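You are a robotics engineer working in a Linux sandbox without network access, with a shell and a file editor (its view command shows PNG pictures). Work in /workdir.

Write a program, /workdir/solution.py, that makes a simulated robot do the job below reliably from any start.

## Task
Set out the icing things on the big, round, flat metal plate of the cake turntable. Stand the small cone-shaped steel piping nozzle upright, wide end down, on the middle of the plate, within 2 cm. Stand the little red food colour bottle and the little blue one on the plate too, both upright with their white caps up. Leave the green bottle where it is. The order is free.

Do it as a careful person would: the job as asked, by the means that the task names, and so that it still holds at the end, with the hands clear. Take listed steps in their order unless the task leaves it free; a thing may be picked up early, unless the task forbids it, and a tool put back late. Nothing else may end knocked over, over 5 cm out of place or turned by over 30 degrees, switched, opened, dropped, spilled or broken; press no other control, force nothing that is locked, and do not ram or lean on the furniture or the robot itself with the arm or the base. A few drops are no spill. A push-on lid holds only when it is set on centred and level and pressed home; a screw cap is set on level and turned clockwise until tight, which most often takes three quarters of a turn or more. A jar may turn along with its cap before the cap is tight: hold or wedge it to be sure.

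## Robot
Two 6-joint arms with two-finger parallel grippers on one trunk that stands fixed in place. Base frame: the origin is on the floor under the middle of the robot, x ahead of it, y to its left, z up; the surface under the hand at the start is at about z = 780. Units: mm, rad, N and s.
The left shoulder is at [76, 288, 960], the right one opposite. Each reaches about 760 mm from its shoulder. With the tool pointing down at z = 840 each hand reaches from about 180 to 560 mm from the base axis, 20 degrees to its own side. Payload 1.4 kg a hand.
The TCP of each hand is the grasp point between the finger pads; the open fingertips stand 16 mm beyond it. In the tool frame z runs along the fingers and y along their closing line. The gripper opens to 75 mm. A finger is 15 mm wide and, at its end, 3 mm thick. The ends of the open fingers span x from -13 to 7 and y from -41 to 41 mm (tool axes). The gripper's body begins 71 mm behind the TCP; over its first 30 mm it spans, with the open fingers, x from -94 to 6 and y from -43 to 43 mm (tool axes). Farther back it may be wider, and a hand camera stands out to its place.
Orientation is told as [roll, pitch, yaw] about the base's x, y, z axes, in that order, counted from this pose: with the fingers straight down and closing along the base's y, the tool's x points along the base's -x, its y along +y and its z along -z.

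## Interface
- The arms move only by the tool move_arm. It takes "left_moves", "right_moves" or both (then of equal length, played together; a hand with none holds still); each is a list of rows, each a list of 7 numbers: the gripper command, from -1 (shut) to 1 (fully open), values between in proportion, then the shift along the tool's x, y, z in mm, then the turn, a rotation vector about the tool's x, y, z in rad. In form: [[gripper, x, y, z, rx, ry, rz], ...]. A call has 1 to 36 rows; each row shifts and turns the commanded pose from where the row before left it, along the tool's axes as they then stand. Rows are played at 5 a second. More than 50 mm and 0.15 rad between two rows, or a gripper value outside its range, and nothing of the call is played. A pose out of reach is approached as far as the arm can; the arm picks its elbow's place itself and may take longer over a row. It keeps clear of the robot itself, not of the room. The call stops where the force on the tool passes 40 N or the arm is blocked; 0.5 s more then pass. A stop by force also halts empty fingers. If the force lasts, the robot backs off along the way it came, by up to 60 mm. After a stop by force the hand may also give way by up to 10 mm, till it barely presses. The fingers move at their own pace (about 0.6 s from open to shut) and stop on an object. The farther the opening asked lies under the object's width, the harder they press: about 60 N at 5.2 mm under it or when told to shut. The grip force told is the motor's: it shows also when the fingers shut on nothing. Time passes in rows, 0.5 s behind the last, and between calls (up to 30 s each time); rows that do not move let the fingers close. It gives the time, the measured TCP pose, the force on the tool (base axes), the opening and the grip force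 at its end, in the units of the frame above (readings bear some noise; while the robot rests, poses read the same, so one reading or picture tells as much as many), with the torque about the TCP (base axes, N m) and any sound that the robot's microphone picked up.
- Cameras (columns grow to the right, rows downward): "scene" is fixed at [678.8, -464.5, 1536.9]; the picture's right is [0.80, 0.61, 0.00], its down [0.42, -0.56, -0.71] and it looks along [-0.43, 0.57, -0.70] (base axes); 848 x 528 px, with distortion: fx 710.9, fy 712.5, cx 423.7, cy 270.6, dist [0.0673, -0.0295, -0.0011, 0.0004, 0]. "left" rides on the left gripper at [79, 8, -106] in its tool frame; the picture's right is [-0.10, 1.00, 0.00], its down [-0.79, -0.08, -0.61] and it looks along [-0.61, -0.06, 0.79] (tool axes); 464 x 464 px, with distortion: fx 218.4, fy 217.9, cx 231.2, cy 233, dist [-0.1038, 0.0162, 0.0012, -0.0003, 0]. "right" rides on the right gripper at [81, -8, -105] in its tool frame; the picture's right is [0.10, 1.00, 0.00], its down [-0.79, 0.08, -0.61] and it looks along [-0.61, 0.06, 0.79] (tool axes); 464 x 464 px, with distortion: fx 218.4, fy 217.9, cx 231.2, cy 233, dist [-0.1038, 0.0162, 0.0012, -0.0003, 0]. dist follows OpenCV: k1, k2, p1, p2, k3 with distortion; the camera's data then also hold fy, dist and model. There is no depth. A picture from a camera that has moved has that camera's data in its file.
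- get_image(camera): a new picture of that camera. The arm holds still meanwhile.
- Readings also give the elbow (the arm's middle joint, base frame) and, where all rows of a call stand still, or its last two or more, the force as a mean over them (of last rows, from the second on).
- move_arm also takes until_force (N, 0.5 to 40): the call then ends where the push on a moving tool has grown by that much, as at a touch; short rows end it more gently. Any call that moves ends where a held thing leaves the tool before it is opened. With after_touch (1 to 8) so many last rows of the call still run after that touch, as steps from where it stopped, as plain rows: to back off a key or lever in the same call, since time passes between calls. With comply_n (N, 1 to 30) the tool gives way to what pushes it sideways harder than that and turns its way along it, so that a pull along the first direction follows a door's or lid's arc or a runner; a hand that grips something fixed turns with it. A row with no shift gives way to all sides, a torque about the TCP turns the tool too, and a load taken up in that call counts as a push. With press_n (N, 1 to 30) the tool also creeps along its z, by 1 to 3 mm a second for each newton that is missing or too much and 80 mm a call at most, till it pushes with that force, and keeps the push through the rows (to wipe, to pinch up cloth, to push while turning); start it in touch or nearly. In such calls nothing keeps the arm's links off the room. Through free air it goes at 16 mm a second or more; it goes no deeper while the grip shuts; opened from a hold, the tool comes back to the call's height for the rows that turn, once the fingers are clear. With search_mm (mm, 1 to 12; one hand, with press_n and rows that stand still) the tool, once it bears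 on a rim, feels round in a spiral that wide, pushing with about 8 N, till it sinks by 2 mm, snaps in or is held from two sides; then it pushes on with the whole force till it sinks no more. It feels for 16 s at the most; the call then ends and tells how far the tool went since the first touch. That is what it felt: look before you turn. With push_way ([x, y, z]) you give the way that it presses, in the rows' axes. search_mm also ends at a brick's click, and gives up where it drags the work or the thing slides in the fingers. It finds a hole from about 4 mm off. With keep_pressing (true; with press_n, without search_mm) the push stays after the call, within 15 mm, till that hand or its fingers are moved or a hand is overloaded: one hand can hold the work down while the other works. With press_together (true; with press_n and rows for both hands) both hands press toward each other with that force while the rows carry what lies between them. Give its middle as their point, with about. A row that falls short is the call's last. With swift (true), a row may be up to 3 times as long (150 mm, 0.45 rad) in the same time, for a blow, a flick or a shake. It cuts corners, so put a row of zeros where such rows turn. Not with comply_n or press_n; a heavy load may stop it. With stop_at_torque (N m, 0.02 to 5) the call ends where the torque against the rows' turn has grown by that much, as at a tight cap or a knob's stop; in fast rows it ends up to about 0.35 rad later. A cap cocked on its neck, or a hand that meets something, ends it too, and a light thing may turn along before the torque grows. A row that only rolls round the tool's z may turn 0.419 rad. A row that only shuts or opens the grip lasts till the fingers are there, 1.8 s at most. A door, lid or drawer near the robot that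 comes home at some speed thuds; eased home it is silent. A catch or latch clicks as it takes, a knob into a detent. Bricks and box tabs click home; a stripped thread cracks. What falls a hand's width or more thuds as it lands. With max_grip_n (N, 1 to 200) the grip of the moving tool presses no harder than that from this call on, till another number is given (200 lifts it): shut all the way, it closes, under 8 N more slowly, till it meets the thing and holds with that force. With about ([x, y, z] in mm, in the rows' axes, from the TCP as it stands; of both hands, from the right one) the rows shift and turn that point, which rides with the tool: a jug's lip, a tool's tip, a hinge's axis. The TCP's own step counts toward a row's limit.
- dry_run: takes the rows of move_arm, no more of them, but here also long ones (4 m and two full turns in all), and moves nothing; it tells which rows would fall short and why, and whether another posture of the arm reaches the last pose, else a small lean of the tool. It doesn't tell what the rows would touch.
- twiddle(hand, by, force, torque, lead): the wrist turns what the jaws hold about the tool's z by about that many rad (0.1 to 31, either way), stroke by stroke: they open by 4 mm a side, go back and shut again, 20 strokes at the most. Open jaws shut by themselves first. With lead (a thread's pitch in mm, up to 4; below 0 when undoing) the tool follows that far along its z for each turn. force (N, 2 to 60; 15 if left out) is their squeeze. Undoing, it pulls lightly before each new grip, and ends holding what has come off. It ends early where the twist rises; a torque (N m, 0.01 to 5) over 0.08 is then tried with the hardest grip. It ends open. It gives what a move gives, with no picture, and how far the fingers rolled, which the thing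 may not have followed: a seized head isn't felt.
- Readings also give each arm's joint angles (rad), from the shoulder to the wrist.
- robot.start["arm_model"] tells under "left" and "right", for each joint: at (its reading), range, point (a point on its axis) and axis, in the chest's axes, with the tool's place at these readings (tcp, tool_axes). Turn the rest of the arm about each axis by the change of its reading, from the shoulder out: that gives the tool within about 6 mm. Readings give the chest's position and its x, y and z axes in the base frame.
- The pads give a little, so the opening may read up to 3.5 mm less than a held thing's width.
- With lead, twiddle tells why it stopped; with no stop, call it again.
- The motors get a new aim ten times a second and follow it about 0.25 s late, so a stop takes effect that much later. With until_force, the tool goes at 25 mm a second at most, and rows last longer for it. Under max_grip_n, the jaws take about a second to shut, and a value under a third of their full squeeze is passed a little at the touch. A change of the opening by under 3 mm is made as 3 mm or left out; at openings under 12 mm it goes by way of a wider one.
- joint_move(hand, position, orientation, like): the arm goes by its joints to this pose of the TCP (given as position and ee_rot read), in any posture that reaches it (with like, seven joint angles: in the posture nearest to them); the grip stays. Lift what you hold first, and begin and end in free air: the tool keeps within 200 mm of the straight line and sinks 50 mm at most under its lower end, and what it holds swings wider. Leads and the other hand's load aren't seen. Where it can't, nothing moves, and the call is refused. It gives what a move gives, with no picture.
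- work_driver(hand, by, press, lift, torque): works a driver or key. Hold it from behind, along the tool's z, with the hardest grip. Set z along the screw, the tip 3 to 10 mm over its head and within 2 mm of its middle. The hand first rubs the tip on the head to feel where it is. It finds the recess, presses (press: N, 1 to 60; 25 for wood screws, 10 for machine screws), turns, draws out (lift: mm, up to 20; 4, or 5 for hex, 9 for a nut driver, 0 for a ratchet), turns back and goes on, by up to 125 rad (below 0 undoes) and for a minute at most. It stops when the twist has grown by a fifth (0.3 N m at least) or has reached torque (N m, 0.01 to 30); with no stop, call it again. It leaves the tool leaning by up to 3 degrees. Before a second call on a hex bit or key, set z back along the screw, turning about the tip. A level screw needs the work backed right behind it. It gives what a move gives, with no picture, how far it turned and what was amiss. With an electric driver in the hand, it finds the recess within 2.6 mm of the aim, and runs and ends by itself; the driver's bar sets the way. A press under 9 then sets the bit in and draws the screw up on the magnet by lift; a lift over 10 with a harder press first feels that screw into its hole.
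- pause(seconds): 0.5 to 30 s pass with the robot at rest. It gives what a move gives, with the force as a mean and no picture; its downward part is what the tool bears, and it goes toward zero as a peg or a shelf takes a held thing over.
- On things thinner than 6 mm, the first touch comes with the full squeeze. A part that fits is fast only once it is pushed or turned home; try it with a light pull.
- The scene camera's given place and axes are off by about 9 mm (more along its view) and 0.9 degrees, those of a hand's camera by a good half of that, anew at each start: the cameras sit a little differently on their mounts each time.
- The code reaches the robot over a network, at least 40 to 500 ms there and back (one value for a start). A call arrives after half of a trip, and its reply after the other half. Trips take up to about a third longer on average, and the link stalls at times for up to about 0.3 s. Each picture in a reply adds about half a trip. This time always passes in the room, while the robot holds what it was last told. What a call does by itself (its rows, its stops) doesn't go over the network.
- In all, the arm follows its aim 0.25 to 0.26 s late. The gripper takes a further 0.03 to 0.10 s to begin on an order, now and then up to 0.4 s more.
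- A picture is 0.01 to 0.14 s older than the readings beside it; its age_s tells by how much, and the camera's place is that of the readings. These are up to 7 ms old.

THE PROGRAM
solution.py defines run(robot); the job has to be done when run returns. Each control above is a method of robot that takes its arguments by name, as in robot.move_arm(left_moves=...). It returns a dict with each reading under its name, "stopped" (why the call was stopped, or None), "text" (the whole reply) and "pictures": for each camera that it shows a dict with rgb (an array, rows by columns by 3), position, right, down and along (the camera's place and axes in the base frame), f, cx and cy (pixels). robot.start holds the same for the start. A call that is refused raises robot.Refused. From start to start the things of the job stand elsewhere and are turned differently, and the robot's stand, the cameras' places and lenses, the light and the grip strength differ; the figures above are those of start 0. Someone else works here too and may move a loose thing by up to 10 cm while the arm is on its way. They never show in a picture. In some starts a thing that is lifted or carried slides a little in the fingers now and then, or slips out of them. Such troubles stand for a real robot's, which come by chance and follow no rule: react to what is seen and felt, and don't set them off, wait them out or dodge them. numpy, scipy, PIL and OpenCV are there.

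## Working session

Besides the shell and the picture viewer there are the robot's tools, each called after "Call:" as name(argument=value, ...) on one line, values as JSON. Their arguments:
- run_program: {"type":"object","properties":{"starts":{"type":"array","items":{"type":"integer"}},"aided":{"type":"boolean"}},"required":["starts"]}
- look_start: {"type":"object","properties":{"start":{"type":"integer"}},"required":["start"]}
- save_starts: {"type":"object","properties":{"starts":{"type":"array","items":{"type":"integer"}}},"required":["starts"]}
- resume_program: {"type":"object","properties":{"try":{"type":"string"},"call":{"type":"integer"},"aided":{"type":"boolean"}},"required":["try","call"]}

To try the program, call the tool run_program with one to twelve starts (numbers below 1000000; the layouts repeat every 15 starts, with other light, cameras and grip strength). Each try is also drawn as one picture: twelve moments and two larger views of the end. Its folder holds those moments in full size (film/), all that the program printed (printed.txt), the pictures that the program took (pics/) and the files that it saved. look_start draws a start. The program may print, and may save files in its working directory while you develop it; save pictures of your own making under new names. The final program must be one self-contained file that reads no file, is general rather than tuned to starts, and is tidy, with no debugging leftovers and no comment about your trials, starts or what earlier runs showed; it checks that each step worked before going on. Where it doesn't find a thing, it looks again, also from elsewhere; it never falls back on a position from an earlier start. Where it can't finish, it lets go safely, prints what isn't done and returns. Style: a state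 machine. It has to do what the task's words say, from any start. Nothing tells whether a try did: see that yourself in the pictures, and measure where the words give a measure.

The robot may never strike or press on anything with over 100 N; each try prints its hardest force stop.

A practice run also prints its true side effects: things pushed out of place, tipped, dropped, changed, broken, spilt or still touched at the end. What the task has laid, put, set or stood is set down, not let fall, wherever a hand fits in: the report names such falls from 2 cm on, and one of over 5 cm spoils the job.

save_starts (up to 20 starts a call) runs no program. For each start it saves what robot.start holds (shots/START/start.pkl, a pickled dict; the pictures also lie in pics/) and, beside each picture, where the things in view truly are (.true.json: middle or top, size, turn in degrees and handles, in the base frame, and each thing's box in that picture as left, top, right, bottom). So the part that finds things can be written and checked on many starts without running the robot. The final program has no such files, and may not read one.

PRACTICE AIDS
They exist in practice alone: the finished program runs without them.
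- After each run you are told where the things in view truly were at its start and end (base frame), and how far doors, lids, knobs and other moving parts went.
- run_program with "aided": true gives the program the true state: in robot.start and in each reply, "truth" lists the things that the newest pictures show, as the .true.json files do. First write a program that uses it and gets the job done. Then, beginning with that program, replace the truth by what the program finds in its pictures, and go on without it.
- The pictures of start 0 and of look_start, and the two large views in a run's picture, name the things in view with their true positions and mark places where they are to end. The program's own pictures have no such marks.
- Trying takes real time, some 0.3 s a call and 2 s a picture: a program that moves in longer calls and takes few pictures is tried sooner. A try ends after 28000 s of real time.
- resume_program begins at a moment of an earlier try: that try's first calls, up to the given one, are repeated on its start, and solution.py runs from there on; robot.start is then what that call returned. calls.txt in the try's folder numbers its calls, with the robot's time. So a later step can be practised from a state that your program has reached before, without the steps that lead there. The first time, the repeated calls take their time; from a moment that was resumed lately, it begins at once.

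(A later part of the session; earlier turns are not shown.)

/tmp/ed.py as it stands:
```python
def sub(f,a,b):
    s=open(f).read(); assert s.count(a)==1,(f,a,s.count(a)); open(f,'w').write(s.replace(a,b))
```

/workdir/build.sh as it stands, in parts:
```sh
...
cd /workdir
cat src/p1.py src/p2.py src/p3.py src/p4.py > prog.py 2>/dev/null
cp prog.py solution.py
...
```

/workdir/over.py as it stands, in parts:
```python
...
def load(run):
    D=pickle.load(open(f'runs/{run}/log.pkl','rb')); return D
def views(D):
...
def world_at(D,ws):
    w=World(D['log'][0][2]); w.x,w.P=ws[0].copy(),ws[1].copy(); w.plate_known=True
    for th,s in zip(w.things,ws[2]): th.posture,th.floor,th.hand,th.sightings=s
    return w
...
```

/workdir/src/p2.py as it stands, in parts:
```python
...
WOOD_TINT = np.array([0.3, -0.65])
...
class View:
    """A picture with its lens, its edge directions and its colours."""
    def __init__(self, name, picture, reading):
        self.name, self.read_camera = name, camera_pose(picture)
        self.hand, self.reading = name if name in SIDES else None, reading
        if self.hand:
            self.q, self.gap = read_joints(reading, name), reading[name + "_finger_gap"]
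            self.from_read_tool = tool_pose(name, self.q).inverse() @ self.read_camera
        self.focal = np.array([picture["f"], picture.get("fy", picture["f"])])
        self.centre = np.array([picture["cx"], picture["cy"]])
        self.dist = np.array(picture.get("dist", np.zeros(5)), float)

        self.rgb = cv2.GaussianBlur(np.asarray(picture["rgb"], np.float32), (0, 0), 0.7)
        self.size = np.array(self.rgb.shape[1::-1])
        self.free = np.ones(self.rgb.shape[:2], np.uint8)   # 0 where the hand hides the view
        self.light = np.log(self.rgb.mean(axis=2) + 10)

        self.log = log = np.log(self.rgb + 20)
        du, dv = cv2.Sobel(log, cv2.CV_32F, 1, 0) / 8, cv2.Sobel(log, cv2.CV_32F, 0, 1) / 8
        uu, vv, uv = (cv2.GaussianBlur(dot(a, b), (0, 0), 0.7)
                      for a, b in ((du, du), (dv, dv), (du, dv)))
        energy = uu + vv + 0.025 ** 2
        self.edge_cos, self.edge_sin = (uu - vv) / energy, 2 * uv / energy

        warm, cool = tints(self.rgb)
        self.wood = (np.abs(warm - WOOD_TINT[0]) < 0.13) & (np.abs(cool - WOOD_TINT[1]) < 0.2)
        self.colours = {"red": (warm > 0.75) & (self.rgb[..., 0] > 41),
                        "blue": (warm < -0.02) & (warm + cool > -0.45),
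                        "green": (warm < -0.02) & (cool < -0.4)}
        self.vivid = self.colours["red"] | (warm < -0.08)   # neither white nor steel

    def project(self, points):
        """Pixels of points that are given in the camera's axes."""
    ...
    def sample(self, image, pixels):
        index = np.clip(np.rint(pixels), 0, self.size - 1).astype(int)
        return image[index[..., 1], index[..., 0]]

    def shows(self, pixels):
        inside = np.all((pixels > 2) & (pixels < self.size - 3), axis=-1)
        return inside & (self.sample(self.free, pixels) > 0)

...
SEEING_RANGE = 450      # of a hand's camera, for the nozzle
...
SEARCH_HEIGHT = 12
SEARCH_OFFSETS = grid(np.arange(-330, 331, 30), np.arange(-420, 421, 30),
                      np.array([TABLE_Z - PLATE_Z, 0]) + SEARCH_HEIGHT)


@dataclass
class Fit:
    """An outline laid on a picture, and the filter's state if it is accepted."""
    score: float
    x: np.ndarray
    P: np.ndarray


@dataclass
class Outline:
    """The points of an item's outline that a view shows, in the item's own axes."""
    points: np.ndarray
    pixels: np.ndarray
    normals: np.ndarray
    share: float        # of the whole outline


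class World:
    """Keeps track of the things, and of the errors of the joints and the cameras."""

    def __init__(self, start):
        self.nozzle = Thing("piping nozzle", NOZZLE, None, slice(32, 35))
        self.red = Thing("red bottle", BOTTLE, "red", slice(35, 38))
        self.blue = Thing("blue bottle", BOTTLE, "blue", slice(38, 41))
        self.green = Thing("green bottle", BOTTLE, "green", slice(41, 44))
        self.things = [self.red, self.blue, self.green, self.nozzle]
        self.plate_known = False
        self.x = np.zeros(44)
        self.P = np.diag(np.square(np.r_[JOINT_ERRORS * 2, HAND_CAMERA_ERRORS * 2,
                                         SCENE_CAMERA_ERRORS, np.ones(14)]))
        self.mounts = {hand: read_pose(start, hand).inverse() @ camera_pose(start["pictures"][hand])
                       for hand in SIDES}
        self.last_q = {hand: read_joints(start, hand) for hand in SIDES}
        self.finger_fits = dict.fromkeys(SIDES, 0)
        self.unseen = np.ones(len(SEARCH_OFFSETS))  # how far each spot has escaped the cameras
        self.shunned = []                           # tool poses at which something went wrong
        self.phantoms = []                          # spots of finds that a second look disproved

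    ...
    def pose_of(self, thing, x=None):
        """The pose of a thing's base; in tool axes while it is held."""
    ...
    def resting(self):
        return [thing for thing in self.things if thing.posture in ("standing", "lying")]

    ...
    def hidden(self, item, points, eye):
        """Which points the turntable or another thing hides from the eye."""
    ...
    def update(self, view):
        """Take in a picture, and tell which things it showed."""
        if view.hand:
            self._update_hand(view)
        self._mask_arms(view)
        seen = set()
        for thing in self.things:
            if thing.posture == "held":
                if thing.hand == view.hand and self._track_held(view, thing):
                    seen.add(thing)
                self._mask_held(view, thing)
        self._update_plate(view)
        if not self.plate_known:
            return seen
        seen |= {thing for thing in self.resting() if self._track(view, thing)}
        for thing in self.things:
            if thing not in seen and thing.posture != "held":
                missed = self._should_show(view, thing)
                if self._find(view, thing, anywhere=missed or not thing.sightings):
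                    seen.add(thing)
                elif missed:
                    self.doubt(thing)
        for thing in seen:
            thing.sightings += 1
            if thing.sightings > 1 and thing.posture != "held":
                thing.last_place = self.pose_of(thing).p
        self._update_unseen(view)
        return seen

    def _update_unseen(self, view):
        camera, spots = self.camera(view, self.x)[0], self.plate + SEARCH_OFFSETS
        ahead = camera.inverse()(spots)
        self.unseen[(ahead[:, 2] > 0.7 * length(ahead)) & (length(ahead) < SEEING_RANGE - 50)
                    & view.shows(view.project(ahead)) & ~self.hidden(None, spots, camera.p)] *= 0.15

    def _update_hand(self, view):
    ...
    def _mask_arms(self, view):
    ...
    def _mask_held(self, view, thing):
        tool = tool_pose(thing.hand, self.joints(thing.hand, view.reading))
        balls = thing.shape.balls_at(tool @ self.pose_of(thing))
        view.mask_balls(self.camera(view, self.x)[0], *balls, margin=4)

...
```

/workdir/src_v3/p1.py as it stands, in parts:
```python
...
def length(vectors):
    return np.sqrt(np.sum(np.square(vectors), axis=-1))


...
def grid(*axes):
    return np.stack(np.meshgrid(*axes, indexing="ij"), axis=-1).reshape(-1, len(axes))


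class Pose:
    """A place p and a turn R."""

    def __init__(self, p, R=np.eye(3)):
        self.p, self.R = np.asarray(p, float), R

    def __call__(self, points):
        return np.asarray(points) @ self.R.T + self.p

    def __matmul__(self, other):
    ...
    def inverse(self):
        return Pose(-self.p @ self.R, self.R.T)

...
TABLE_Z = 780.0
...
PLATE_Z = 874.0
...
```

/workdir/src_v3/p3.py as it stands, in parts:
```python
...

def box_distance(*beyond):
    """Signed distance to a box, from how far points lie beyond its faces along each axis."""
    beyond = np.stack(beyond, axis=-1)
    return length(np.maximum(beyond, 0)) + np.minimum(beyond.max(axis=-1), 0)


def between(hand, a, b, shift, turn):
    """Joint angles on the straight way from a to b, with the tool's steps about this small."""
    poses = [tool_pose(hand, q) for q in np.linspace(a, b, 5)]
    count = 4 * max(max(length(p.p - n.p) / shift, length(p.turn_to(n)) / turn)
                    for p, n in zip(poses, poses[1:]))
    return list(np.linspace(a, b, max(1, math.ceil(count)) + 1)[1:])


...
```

View /tmp/w.png

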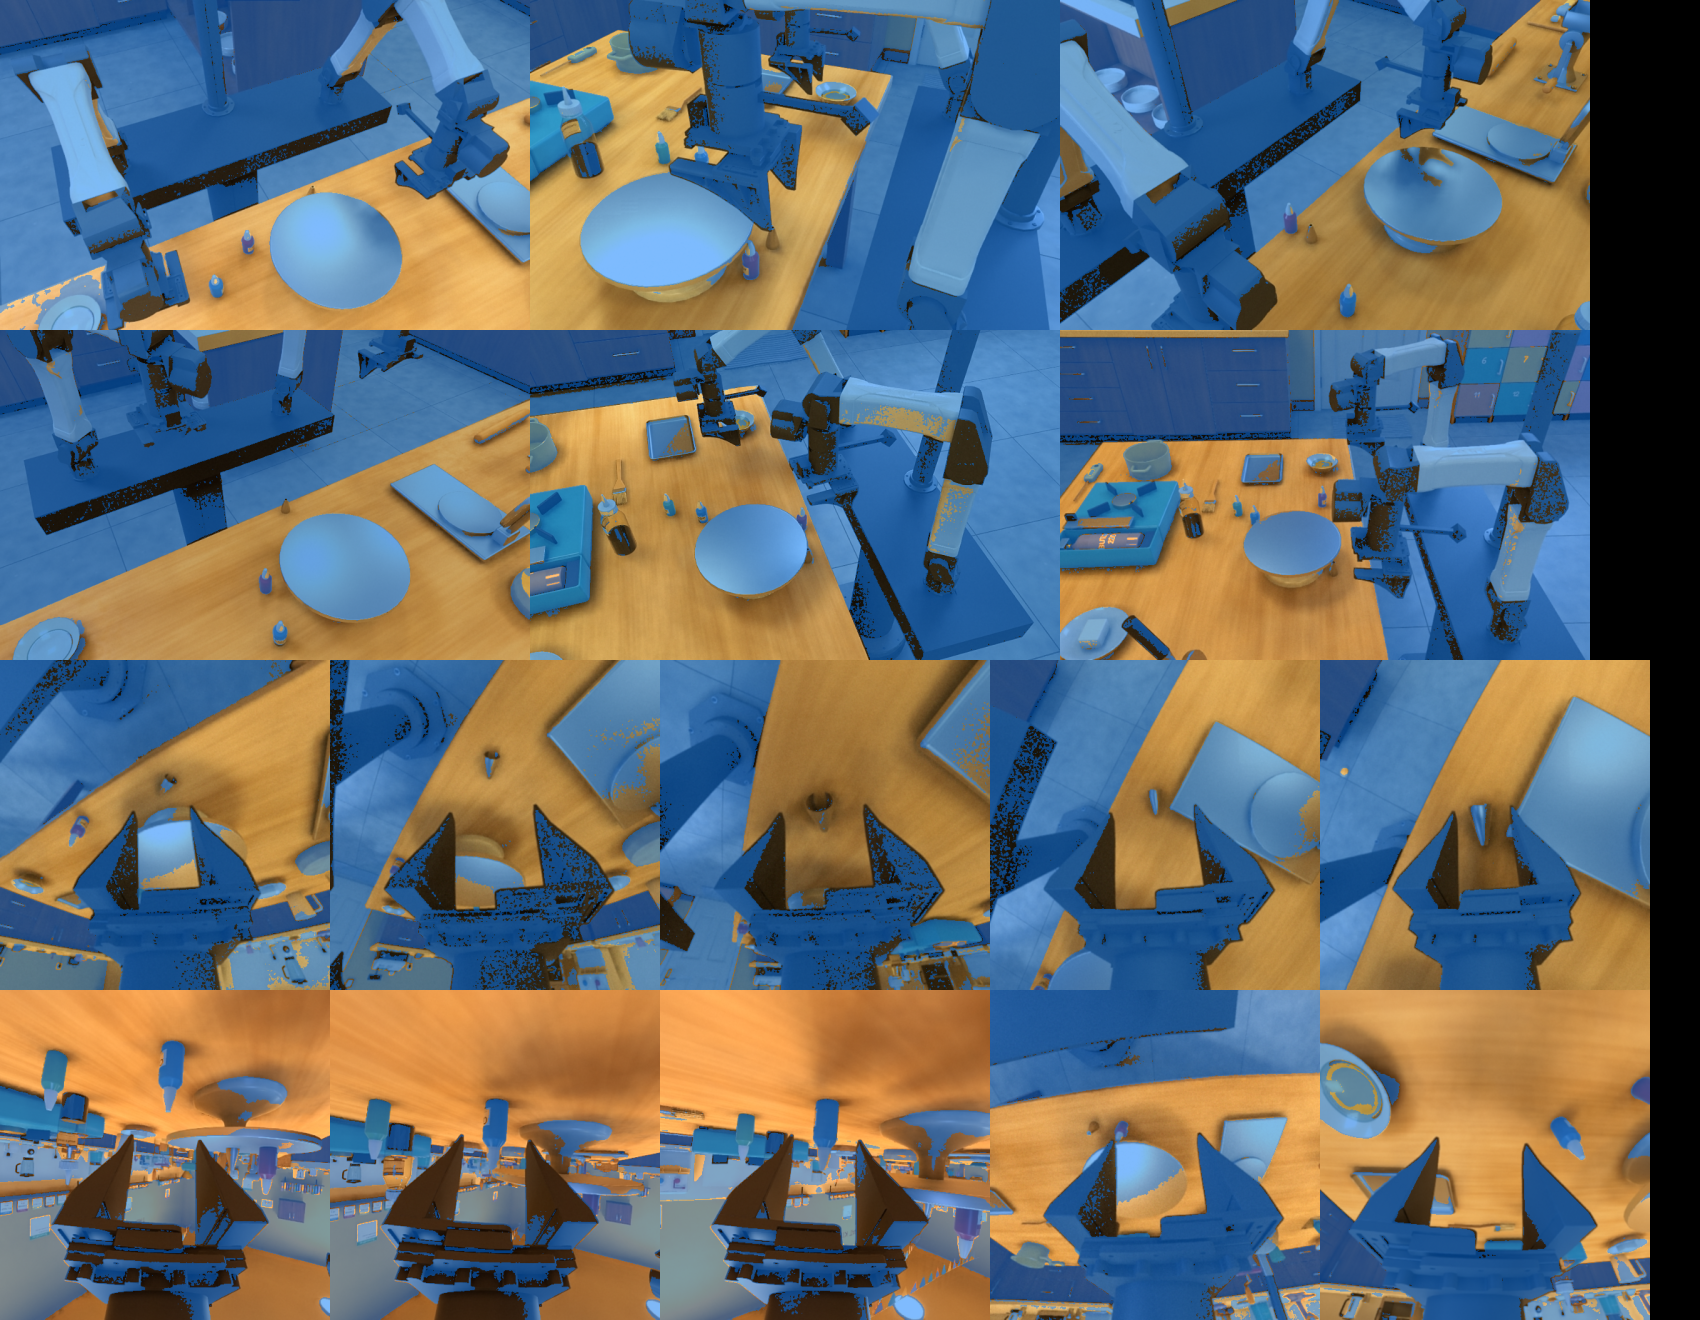

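```bash
cd /workdir; cat t_lieplan.py; echo ------; cat t_pull.py; echo ------; cat src/devlog.py; echo -----; cat smoke.py; cat lg.sh; ls runs/*/log.pkl | wc -l; ls runs/*/log.pkl | tail -50 | cut -d/ -f2 | tr '\n' ' '
```

```text
from t_plan import *
import t_plan
rng=np.random.default_rng(int(sys.argv[1])); n=0; good=0
while n<int(sys.argv[2]):
    s=int(rng.integers(15)); w=make(LAY[s]); k=int(rng.integers(3)); order=[w.nozzle,w.red,w.blue]; th=order[k]
    Planner(w)
    for t,o in list(zip(order,[(0,0,0),(-34,59,0),(-34,-59,0)])):
        if t is not th: 
            if order.index(t)<k: w.put(t,Pose(w.plate+o),PLATE_Z); t.sightings=3
    p0=w.pose_of(th).p; mode=rng.integers(3); ang=rng.uniform(0,2*np.pi)
    if mode==0: spot=p0+rng.uniform(20,70)*heading(rng.uniform(0,7)); fl=TABLE_Z
    elif mode==1: spot=w.plate+rng.uniform(0,115)*heading(rng.uniform(0,7)); fl=PLATE_Z
    else: spot=w.plate+rng.uniform(105,220)*heading(rng.uniform(1.2,5.1)); fl=TABLE_Z
    if spot[0]<min(p0[0],w.plate[0]-130)-20: continue
    th.posture,th.floor='lying',fl; w.x[th.slot]=(*(spot-th.shape.height/2*heading(ang))[:2],ang)
    if Room(w,'left',without=th).clearances(*w.balls_of(th))[2:].min()<0: continue
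    n+=1; t0=time.time()
    t=Task.__new__(Task); t.world=w; t.planner=pl=Planner(w); t.wanted=[th]; t.moves=0; t.checked=True; out=[]
    pl.table_from=p0[0]
    rel=spot-w.plate
    while len(out)<6 and t.choose() is State.APPROACH:
        out.append(desc(w,pl,th,t.grip,t.way)[4:]); t.checked=True
        if isinstance(t.way,Pull):
            P=t.way.poses(w.pose_of(th),w.middle_of(th))[-1]; w.x[th.slot]=(*P.p[:2],azimuth(P.R[:,2]))
        else: w.put(th,Pose(w.plate+t.way.offset),PLATE_Z+t.way.offset[2]); th.sightings=3
    ok=t.in_place(th); good+=ok
    print(s,th.name[:3],'ok' if ok else 'FAIL',f'{time.time()-t0:.0f}s z{fl:.0f} r{length(rel[:2]):.0f}@{np.degrees(azimuth(rel)):.0f} a{np.degrees(ang):.0f}:',' | '.join(o.replace('  ',' ') for o in out),flush=True)
print(good,n)
------
import sys,pickle,time,collections
from prog import *
from over import views,world_at
np.set_printoptions(suppress=True, linewidth=200, precision=1)
D=pickle.load(open(f'runs/{sys.argv[1]}/log.pkl','rb'))
ws=[v for v in views(D) if v[0]<=int(sys.argv[2])][-1][4]; w=world_at(D,ws); th=getattr(w,sys.argv[3])
p=Planner(w); p.note_table(); print(w.plate,w.middle_of(th),length((w.middle_of(th)-w.plate)[:2]),p.table_from)
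t=time.time(); print(p.best_move(th),time.time()-t)
S=p._straddles(th); print(len(S),[(round(c,1),g.hand,g.opening) for c,g in S[:8]],time.time()-t)
P=p._pulls(th); print(len(P),[(round(c,1),q.shift[:2],round(q.turn,1)) for c,q in P[:8]],time.time()-t)
middle,(centres,radii)=w.middle_of(th),w.balls_of(th); C=collections.Counter()
for (_,grip),(_,pull) in itertools.product(S[:6],P[:60]):
    room,start=Room(w,grip.hand,without=th),p.taking_pose(th,grip); load=start.inverse()(centres)
    least=np.minimum(room.clearances(centres,radii)[2:]-1,10); poses=pull.poses(start,middle)
    C[room.way_in_cost(poses[-1],grip.opening)<20, all(room.cost(q,30)<math.inf for q in poses), all(np.all(room.clearances(q(load),radii)[2:]>least) for q in poses)]+=1
print(C,[bool(p._can_come_up(th,g)) for _,g in S[:6]])
print(p.best_pull(th),time.time()-t)
------

# ======== DEV WRAPPER (not part of the final program)
_run = run
def run(robot):
    import pickle, time, traceback
    np.set_printoptions(suppress=True, linewidth=200, precision=1)
    START = robot.start
    if globals().get('RESUME'):
        START = dict(robot.pause(seconds=0.5)); START['pictures'] = {c: robot.get_image(camera=c)['pictures'][c] for c in ('scene', 'left', 'right')}
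    LOG = [('start', None, START)]
    RT = {}
    F = open('dev.txt', 'w')
    import builtins
    def say(*a): F.write(' '.join(map(str, a)) + '\n'); F.flush()
    def _print(*a): say('  PRINT', *a); builtins.print(*a)
    globals()['print'] = _print
    def tz(r):
        th = t.thing
        if not th or th.posture != 'held': return ''
        T = [x for x in r.get('truth') or [] if x['name'] == ('piping nozzle' if not th.colour else 'food colour bottle')]
        if not T: return ''
        b = min(T, key=lambda x: length(np.array(r[th.hand + '_position']) - x['centre']))
        return f"T{np.array(b['centre'])} {b.get('tilt')}"
    class R:
        Refused = robot.Refused; start = START
        def __getattr__(self, n):
            def call(**k):
                t1 = time.time(); r = getattr(robot, n)(**k); RT[n + k.get('camera', '')] = RT.get(n + k.get('camera', ''), 0) + time.time() - t1; LOG.append((n, k, r)); i = len(LOG) - 1
                if n == 'move_arm':
                    h = 'left' if 'left_moves' in k else 'right'; rows = k[h + '_moves']
                    say(f"  #{i} t{r['clock']:.0f} {h[0]} rows{len(rows)} g{rows[0][0]:.2f} {({a: b for a, b in k.items() if 'moves' not in a}) or ''} pos{np.array(r[h+'_position'])} F{np.array(r[h+'_force'])} gap{r[h+'_finger_gap']} gf{r[h+'_gripper_force']}", ('STOP ' + str(r['stopped'])) if r['stopped'] else '', [b for a, b in r.items() if 'out of reach' in a] or '', [str(a) + str(b) for a, b in r.items() if 'sound' in a or 'hear' in a] or '', tz(r))
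                return r
            return call
    t = Task(R()); w = t.world
    if globals().get('RESUME'):
        for th in t.wanted: th.may_lie = True
        for h in SIDES:
            if START[h + '_finger_gap'] < 70: t.arms.set_fingers(h, 75)
        LOG[1:] = []
    def truth_of(th):
        T = LOG[-1][2].get('truth') or []
        T = [x for x in T if x['name'] == ('piping nozzle' if not th.colour else 'food colour bottle')]
        if not T or not th.posture: return ''
        P = w.pose_of(th)
        if th.posture == 'held': P = t.arms.tool(th.hand) @ P
        c = P(th.shape.height / 2 * UP); b = min(T, key=lambda x: length(c - x['centre']))
        return f" err{c - b['centre']} tilt{b.get('tilt')}" if length(c - b['centre']) < 60 else ' err?'
    up = w.update; acc = w._accept; sc = []
    def accept(fit): sc.append(round(float(fit.score), 2)); acc(fit)
    w._accept = accept
    def update(view):
        sc.clear(); t0 = time.time(); seen = up(view)
        T = [x for x in (LOG[-1][2].get('truth') or []) if x['name'] == 'cake turntable plate']
        say(f"  #{len(LOG)-1} LOOK {view.name} {time.time()-t0:.1f}s {sc} plate{w.plate[:2]}" + (f" err{w.plate[:2]-T[0]['centre'][:2]}" if T else ''), *[f"| {th.name[:3]}{'+' if th in seen else '-'}{th.sightings} {th.posture and th.posture[:2]} " + (f"{w.x[th.slot]*(1,1,57.3)}" if th.posture else '') + (truth_of(th) if th in seen else '') for th in w.things if th in seen or not th.posture or th is t.thing])
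        LOG.append(('world', (w.x.copy(), w.P.copy(), [(th.posture, th.floor, th.hand, th.sightings) for th in w.things], {h: a.copy() for h, a in t.arms.aims.items()}), None)); WS.append((len(LOG) - 2, LOG.pop()))
        return seen
    WS = []
    w.update = update
    play = t.arms._play; AIMS = []
    def _play(hand, aims, **o):
        a0 = t.arms.aims[hand].copy(); q0 = read_joints(t.arms.reading, hand); s = play(hand, aims, **o)
        AIMS.append((len(LOG) - 1, hand, a0, q0, np.array(aims), read_joints(t.arms.reading, hand), s)); return s
    t.arms._play = _play
    run_ = t.arms._run
    def _run_(hand, path, **o):
        s = run_(hand, path, **o); say(f"       miss {t.arms.tool(hand).p - tool_pose(hand, path[-1]).p} lag {np.round((t.arms.aims[hand]-read_joints(t.arms.reading, hand))*1000)}"); return s
    t.arms._run = _run_
    seq = []; NOTES = []
    if globals().get('DROPS'):
        rng = np.random.default_rng(int(abs(robot.start['pictures']['scene']['position'][0]) * 100) + DROPS); done = set(); follow = t.arms.follow
        def _follow(hand, vias):
            th = t.thing
            if seq[-1] == 'car' and th not in done and len(vias) > 6:
                done.add(th)
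                if rng.random() < DROP_SHARE[th.name[0]]:
                    k = int(rng.integers(3, len(vias))); follow(hand, vias[:k]); gap = t.arms.gap(hand)
                    t.arms.openings[hand] = gap + 9; t.arms._run(hand, np.array([t.arms.joints(hand), vias[k]])); t.arms.set_fingers(hand, 0)
                    NOTES.append('DEVDROP ' + th.name[:3]); say('  DEV DROP'); return
            follow(hand, vias)
        t.arms.follow = _follow
    for s in State:
        n = s.name.lower()
        if hasattr(t, n):
            def f(fn=getattr(t, n), n=n):
                say(n.upper(), t.thing.name if t.thing else ''); seq.append(n[:3]); r = fn()
                if n == 'choose' and r is State.APPROACH:
                    g = t.grip; R_ = g.held.R; P_ = t.taking_pose()
                    say(f"  plan {t.thing.name} {t.thing.posture} {g.hand} h{g.held.inverse()(PAD)[2]:.0f} op{g.opening} pitch {math.atan2(-P_.R[2,0],-P_.R[2,2]):.2f} spin {np.degrees(g.spin):.0f} -> {t.way}")
                    if t.thing.posture == 'lying' or length(t.way.offset) > 80: NOTES.append(t.thing.name[:3] + (' pull' if isinstance(t.way, Pull) else ' ' + t.thing.posture))
                return r
            setattr(t, n, f)
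    t0 = time.time()
    try: t.run()
    except Exception: say(traceback.format_exc()); builtins.print(traceback.format_exc()[-300:])
    builtins.print('states', len(seq), 'pics', len(WS), 'real', round(time.time() - t0), NOTES)
    pickle.dump(dict(log=LOG, worlds=WS, aims=AIMS), open('log.pkl', 'wb'))
-----
import pickle,sys,os,time
src=open('solution.py').read(); G={'__name__':'sol'}; exec(compile(src,'solution.py','exec'),G)
import numpy as np
from scipy.spatial.transform import Rotation
st=pickle.load(open(f'shots/{sys.argv[1]}/start.pkl','rb'))
class Fake:
    class Refused(Exception): pass
    start=st
    def __init__(s): s.r={k:v for k,v in st.items() if k!='pictures'}; s.r['stopped']=None; s.n=0
    def get_image(s,camera): return dict(s.r,pictures={camera:st['pictures'][camera]})
    def move_arm(s,left_moves=None,right_moves=None,**k):
        s.n+=1
        h='left' if left_moves else 'right'; rows=left_moves or right_moves; r=dict(s.r)
        P=G['tool_pose'](h,G['read_joints'](r,h))
        for g,x,y,z,a,b,c in rows:
            assert np.linalg.norm([x,y,z])<50 and np.linalg.norm([a,b,c])<.15,(x,y,z,a,b,c)
            P=P@G['Pose']((x,y,z),Rotation.from_rotvec([a,b,c]).as_matrix())
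        q=G['joint_angles'](h,P)
        if q is not None: r[h+'_joint angles']=list(np.insert(q,2,0)); r[h+'_position']=list(P.p)
        r[h+'_finger_gap']=max(16,(g+1)*37.5); s.r=r; return r
os.chdir('/tmp'); G['run'](Fake())
#!/bin/bash
# lg.sh RUN from to : condensed log between call numbers
python3 - "$@" <<'P'
import sys,re
run=sys.argv[1]; lo=int(sys.argv[2]) if len(sys.argv)>2 else 0; hi=int(sys.argv[3]) if len(sys.argv)>3 else 9999; mode=sys.argv[4] if len(sys.argv)>4 else ''
n=0; cur=''
for l in open(f'runs/{run}/dev.txt'):
    l=l.rstrip(); m=re.match(r'\s+#(\d+)',l)
    if m: n=int(m.group(1))
    if not lo<=n<=hi or (l.strip().startswith('miss') and 'm' not in mode): continue
    if l.startswith('  plan'): cur=l.split()[1][:3]
    if l.startswith(('SURVEY','CHOOSE','APPROACH','DESCEND')): continue
    if 's' in mode and m and not re.search(r'STOP|reach|heard|max_grip',l): continue
    if 'LOOK' in l:
        parts=l.split('|'); l=re.sub(r'\d\.\ds |plate\[[^]]*\]','',parts[0])+'|'.join(p for p in parts[1:] if p.strip().startswith(cur) or 'a' in mode)
    l=re.sub(r'np.float64|array|\{.max_grip_n.: \d+\}|offset=|shift=',"",l); l=re.sub(r'(\d\.\d\d)\d+',r'\1',l); l=re.sub(r' +',' ',l)
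    if not m and not l.startswith(' '): l=l.split()[0]
    print((f'[{n}]' if 's' in mode and not m else '')+l[:190],end='\n' if m or len(l)>12 else ' ')
P
86
018_start38 018_start49 019_start39 019_start40 019_start41 019_start43 019_start44 019_start46 019_start51 019_start59 020_start39 020_start44 020_start45 020_start46 020_start47 020_start51 020_start57 020_start59 021_start34 021_start44 021_start48 021_start50 021_start52 021_start53 021_start55 021_start58 022_start12 022_start27 022_start31 022_start4 022_start40 022_start41 022_start47 022_start58 023_start4 023_start47 023_start60 023_start63 023_start65 023_start66 023_start67 023_start74 024_start61 024_start62 024_start64 024_start68 024_start69 024_start70 024_start71 024_start73 
```

```bash
cd /workdir; cat over.py | head -60; echo ----; cat t_plan.py; cat replay.py | head -40
```

```text
import sys,pickle,cv2
from prog import *
def load(run):
    D=pickle.load(open(f'runs/{run}/log.pkl','rb')); return D
def views(D):
    L=D['log']; out=[]; k=0
    for i,(tag,ws,_) in D['worlds']:
        if i==0: name=('scene','left','right')[k]; k+=1; pic=L[0][2]['pictures'][name]; r=L[0][2]
        else:
            name=L[i][1]['camera']; pic=L[i][2]['pictures'][name]
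            r=[l[2] for l in L[:i] if l[0]!='get_image' and 'left_position' in l[2]][-1]
        out.append((i,name,pic,r,ws,L[i][2].get('truth')))
    return out
def world_at(D,ws):
    w=World(D['log'][0][2]); w.x,w.P=ws[0].copy(),ws[1].copy(); w.plate_known=True
    for th,s in zip(w.things,ws[2]): th.posture,th.floor,th.hand,th.sightings=s
    return w
def draw(w,v,pic,scale,crop=None,gamma=.75):
    im=np.uint8(255*(np.asarray(pic['rgb'])[...,::-1]/255.)**gamma); x0,y0,x1,y1=crop or (0,0,*v.size)
    im=cv2.resize(im[y0:y1,x0:x1],None,fx=scale,fy=scale,interpolation=cv2.INTER_CUBIC)
    w._mask_arms(v)
    for it in [TURNTABLE]+([FINGERS] if v.hand else [])+[t for t in w.things if t.posture and (t.posture!='held' or t.hand==v.hand)]:
        for u in w._outline(v,it,w.x).pixels:
            cv2.circle(im,tuple(int(a) for a in np.round((u-[x0,y0]+.5)*scale-.5)),1,(0,255,0) if it is not FINGERS else (255,255,0),-1)
    return im[::-1,::-1].copy() if v.hand else im
if __name__=='__main__':
    D=load(sys.argv[1]); want=[int(a) for a in sys.argv[2].split(',')]; scale=float(sys.argv[3]); cols=int(sys.argv[4]); crop=tuple(map(int,sys.argv[5].split(','))) if len(sys.argv)>5 else None
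    ims=[]
    for i,name,pic,r,ws,_ in views(D):
        if i in want:
            im=draw(world_at(D,ws),View(name,pic,r),pic,scale,crop); cv2.putText(im,f'#{i}',(3,14),0,.5,(0,0,255),1); ims.append(im)
    h=max(i.shape[0] for i in ims);w=max(i.shape[1] for i in ims); S=np.zeros(((len(ims)+cols-1)//cols*h,cols*w,3),np.uint8)
    for k,i in enumerate(ims): S[k//cols*h:k//cols*h+i.shape[0],k%cols*w:k%cols*w+i.shape[1]]=i
    cv2.imwrite('v/o.png',S)
----
import sys,time,pickle
from t_vis0 import *
st=pickle.load(open('shots/0/start.pkl','rb'))
def make(L,shift=(0,0)):
    w=World(st); w.plate_known=True; w.x[PLATE_SLOT]=L['plate']+shift
    for th,k in zip(w.things,('red','blue','green','nozzle')):
        w.put(th,Pose(np.r_[L[k]+shift,TABLE_Z]),TABLE_Z); th.sightings=3
    return w
def desc(w,pl,th,g,p):
    pose=pl.taking_pose(th,g); pitch=math.atan2(g.held.R[0,2],g.held.R[2,2])%(2*math.pi)-math.pi
    if isinstance(p,Pull): return f'{th.name[:3]} PULL {g.hand[0]} op{g.opening:.0f} {p.shift[:2].round()} {np.degrees(p.turn):.0f}'
    r=Room(w,g.hand); q=joint_angles(g.hand,pose); cl=r.arm_clearances(q,g.opening)
    return f'{th.name[:3]} {g.hand[0]} h{g.held.inverse()(PAD)[2]:.0f} op{g.opening} p{pitch:.1f} clr{cl[1:].min():.0f} u{pl._unseen(th,pose):.1f}'+(f' @{np.degrees(azimuth(p.offset)):.0f}' if length(p.offset)<80 else f' RELAY{p.offset.round()}')
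def solve(w,most=8):
    t=Task.__new__(Task); t.world=w; t.planner=pl=Planner(w); t.wanted=[w.nozzle,w.red,w.blue]; t.moves=dict.fromkeys(t.wanted,0); t.checked=True; out=[]
    while len(out)<most and t.choose() is State.APPROACH:
        th=t.thing; out.append(desc(w,pl,th,t.grip,t.way)); t.checked=True
        if isinstance(t.way,Pull):
            P=t.way.poses(w.pose_of(th),w.middle_of(th))[-1]; w.x[th.slot]=(*P.p[:2],azimuth(P.R[:,2]))
        else: w.put(th,Pose(w.plate+t.way.offset),PLATE_Z+t.way.offset[2])
    return out,all(map(t.in_place,t.wanted))
if __name__=='__main__':
  shift=np.array([float(sys.argv[1]),0])
  for s in map(int,sys.argv[2:]):
    t0=time.time(); out,ok=solve(make(LAY[s],shift)); print(s,'ok' if ok else 'FAIL',f'{time.time()-t0:.0f}s',' | '.join(out),flush=True)
import sys,pickle,time
from prog import *
np.set_printoptions(suppress=True,linewidth=200,precision=1)
def events(run):
    """yields ('view',i,name,pic,reading,truth) / ('hold',hand,reading) / ('put',hand,reading)"""
    D=pickle.load(open(f'runs/{run}/log.pkl','rb'))
    if isinstance(D,list):
        st=D[0][2]
        for n in ('scene','left','right'): yield 'view',0,n,st['pictures'][n],st,st.get('truth')
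        for i,(n,pic,r) in enumerate(D[1:]): yield 'view',i+1,n,pic,r,None
        return
    L=D['log']; r=st=L[0][2]; shut={'left':False,'right':False}
    for n in ('scene','left','right'): yield 'view',0,n,st['pictures'][n],st,st.get('truth')
    for i,(n,k,rep) in enumerate(L):
        if n=='get_image': yield 'view',i,k['camera'],rep['pictures'][k['camera']],r,rep.get('truth')
        elif n=='move_arm':
            h='left' if 'left_moves' in k else 'right'; g=k[h+'_moves'][-1][0]
            if g==-1 and not shut[h]: shut[h]=True; yield 'hold',i,h,rep
            elif g>-1 and shut[h]: shut[h]=False; yield 'put',i,h,r
            r=rep
        elif i and 'left_position' in rep: r=rep
def replay(run,on_view,stop_at_hold=False):
    w=None
    for e in events(run):
        if e[0]=='view':
            _,i,name,pic,r,truth=e
            w=w or World(r); on_view(w,i,View(name,pic,r),pic,truth)
        else:
            if stop_at_hold: break
            _,i,h,r=e; tool=tool_pose(h,read_joints(r,h)+w.joint_errors(h))
            if e[0]=='hold':
                th=min(w.resting(),key=lambda t:length(w.pose_of(t).p-tool.p))
                if r[h+'_finger_gap']>5: w.hold(th,h,tool)
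            else:
                for th in w.things:
                    if th.hand==h:
                        P=tool@w.pose_of(th); w.put(th,P,PLATE_Z if P.p[2]>850 else TABLE_Z)
    return w
```

```bash
cd /workdir; python3 - <<'E'
import sys; sys.path.insert(0,'/tmp')
from ed import sub
f='src/p2.py'
sub(f,'''        self.wood = (np.abs(warm - WOOD_TINT[0]) < 0.13) & (np.abs(cool - WOOD_TINT[1]) < 0.2)
        self.colours = {"red": (warm > 0.75) & (self.rgb[..., 0] > 41),
''','''        lit = self.rgb[..., 0] > 41
        self.wood = lit & (abs(warm - WOOD_TINT[0]) < 0.13) & (abs(cool - WOOD_TINT[1]) < 0.2)
        self.colours = {"red": lit & (warm > 0.75),
''')
sub(f,'''                      np.array([TABLE_Z - PLATE_Z, 0]) + SEARCH_HEIGHT)

''','''                      np.array([TABLE_Z - PLATE_Z, 0]) + SEARCH_HEIGHT)
MAP_CORNER, MAP_CELL, MAP_SHAPE = np.array([200.0, -600.0]), 12, (60, 100)
MAP_SPOTS = np.r_[MAP_CORNER, TABLE_Z] + MAP_CELL * grid(*map(np.arange, MAP_SHAPE), (0,))
CLUTTER_HEIGHT = 35


class Clutter:
    """A map of the other things on the table: they are where pictures show no bare wood."""

    def __init__(self):
        self.votes = np.zeros(MAP_SHAPE)
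        self.distances = np.full(MAP_SHAPE, math.inf)

    def vote(self, shown, bare):
        self.votes += (shown * np.where(bare, -1, 1)).reshape(MAP_SHAPE)
        past_edge = np.maximum.accumulate(self.votes < 0)
        taken = cv2.morphologyEx(np.uint8((self.votes > 0) & past_edge), cv2.MORPH_OPEN,
                                 np.ones((3, 3), np.uint8))
        self.distances = MAP_CELL * (np.float64(cv2.distanceTransform(1 - taken, cv2.DIST_L2, 5)))

    def clearance(self, centres, radii):
        cells = np.clip(np.rint((centres[:, :2] - MAP_CORNER) / MAP_CELL), 0, np.add(MAP_SHAPE, -1))
        beside = self.distances[tuple(cells.astype(int).T)] - MAP_CELL / 2
        return np.min(box_distance(beside, centres[:, 2] - TABLE_Z - CLUTTER_HEIGHT) - radii)

''')
sub(f,'''        self.shunned = []                           # tool poses''','''        self.clutter = Clutter()
        self.shunned = []                           # tool poses''')
sub(f,'''        self._update_unseen(view)
        return seen

    def _update_unseen(self, view):
        camera, spots = self.camera(view, self.x)[0], self.plate + SEARCH_OFFSETS
        ahead = camera.inverse()(spots)
        self.unseen[(ahead[:, 2] > 0.7 * length(ahead)) & (length(ahead) < SEEING_RANGE - 50)
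                    & view.shows(view.project(ahead)) & ~self.hidden(None, spots, camera.p)] *= 0.15
''','''        self._update_maps(view)
        return seen

    def _update_maps(self, view):
        camera = self.camera(view, self.x)[0]

        def sight(spots, farthest):
            ahead = camera.inverse()(spots)
            pixels = view.project(ahead)
            return pixels, (view.shows(pixels) & (length(ahead) < farthest)
                            & (ahead[:, 2] > 0.7 * length(ahead))
                            & ~self.hidden(None, spots, camera.p))

        _, shown = sight(self.plate + SEARCH_OFFSETS, SEEING_RANGE - 50)
        self.unseen[shown] *= 0.15
        pixels, shown = sight(MAP_SPOTS, 2 * (camera.p[2] - TABLE_Z))
        self.clutter.vote(shown, view.sample(view.wood, pixels))
''')
# move box_distance to geometry
s=open('src/p3.py').read()
a=s.index('def box_distance'); b=s.index('def between')
box=s[a:b]; open('src/p3.py','w').write(s[:a]+s[b:])
sub('src/p1.py','class Pose:\n',box+'class Pose:\n')
E
./build.sh; cat > t_map.py <<'E'
import sys,cv2
from over import *
def clutter_of(run,upto=9999):
    D=load(run); C=Clutter(); out=[]
    for i,name,pic,r,ws,_ in views(D):
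        if i>upto: break
        w=world_at(D,ws); w.clutter=C; v=View(name,pic,r); w._mask_arms(v)
        for th in w.things:
            if th.posture=='held': w._mask_held(v,th)
        w._update_maps(v); out.append((i,C.votes.copy(),C.distances.copy(),w))
    return out
if __name__=='__main__':
  ims=[]
  for run in sys.argv[1:]:
    O=clutter_of(run)
    for i,votes,dist,w in (O[3],O[-1]):
        im=np.zeros(MAP_SHAPE+(3,),np.uint8); im[:]=90; im[votes<0]=(120,190,230); im[votes>0]=(200,120,0); im[dist==0]=(0,0,255)
        im=cv2.resize(im,None,fx=3,fy=3,interpolation=cv2.INTER_NEAREST)
        px=lambda p:tuple(int(a) for a in ((p[:2]-MAP_CORNER)/MAP_CELL*3+1)[::-1])
        cv2.circle(im,px(w.plate),int(130/4),(255,255,255),1)
        for th in w.resting(): cv2.circle(im,px(w.pose_of(th).p),3,(0,0,0),-1)
        cv2.putText(im,run[4:]+f' #{i}',(3,12),0,.4,(0,255,0),1); ims.append(np.pad(im,((0,4),(0,4),(0,0))))
  while len(ims)%6: ims.append(ims[0]*0)
  cv2.imwrite('/tmp/m.png',np.vstack([np.hstack(ims[k:k+6]) for k in range(0,len(ims),6)]))
E
time python3 t_map.py 023_start60 024_start61 024_start62 023_start63 024_start64 023_start65 023_start66 023_start67 024_start68 024_start69 024_start70 024_start71 022_start27 024_start73 023_start74 023_start4 022_start47 021_start50
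```

```text
real	0m42.293s
user	0m39.512s
sys	0m2.023s
```

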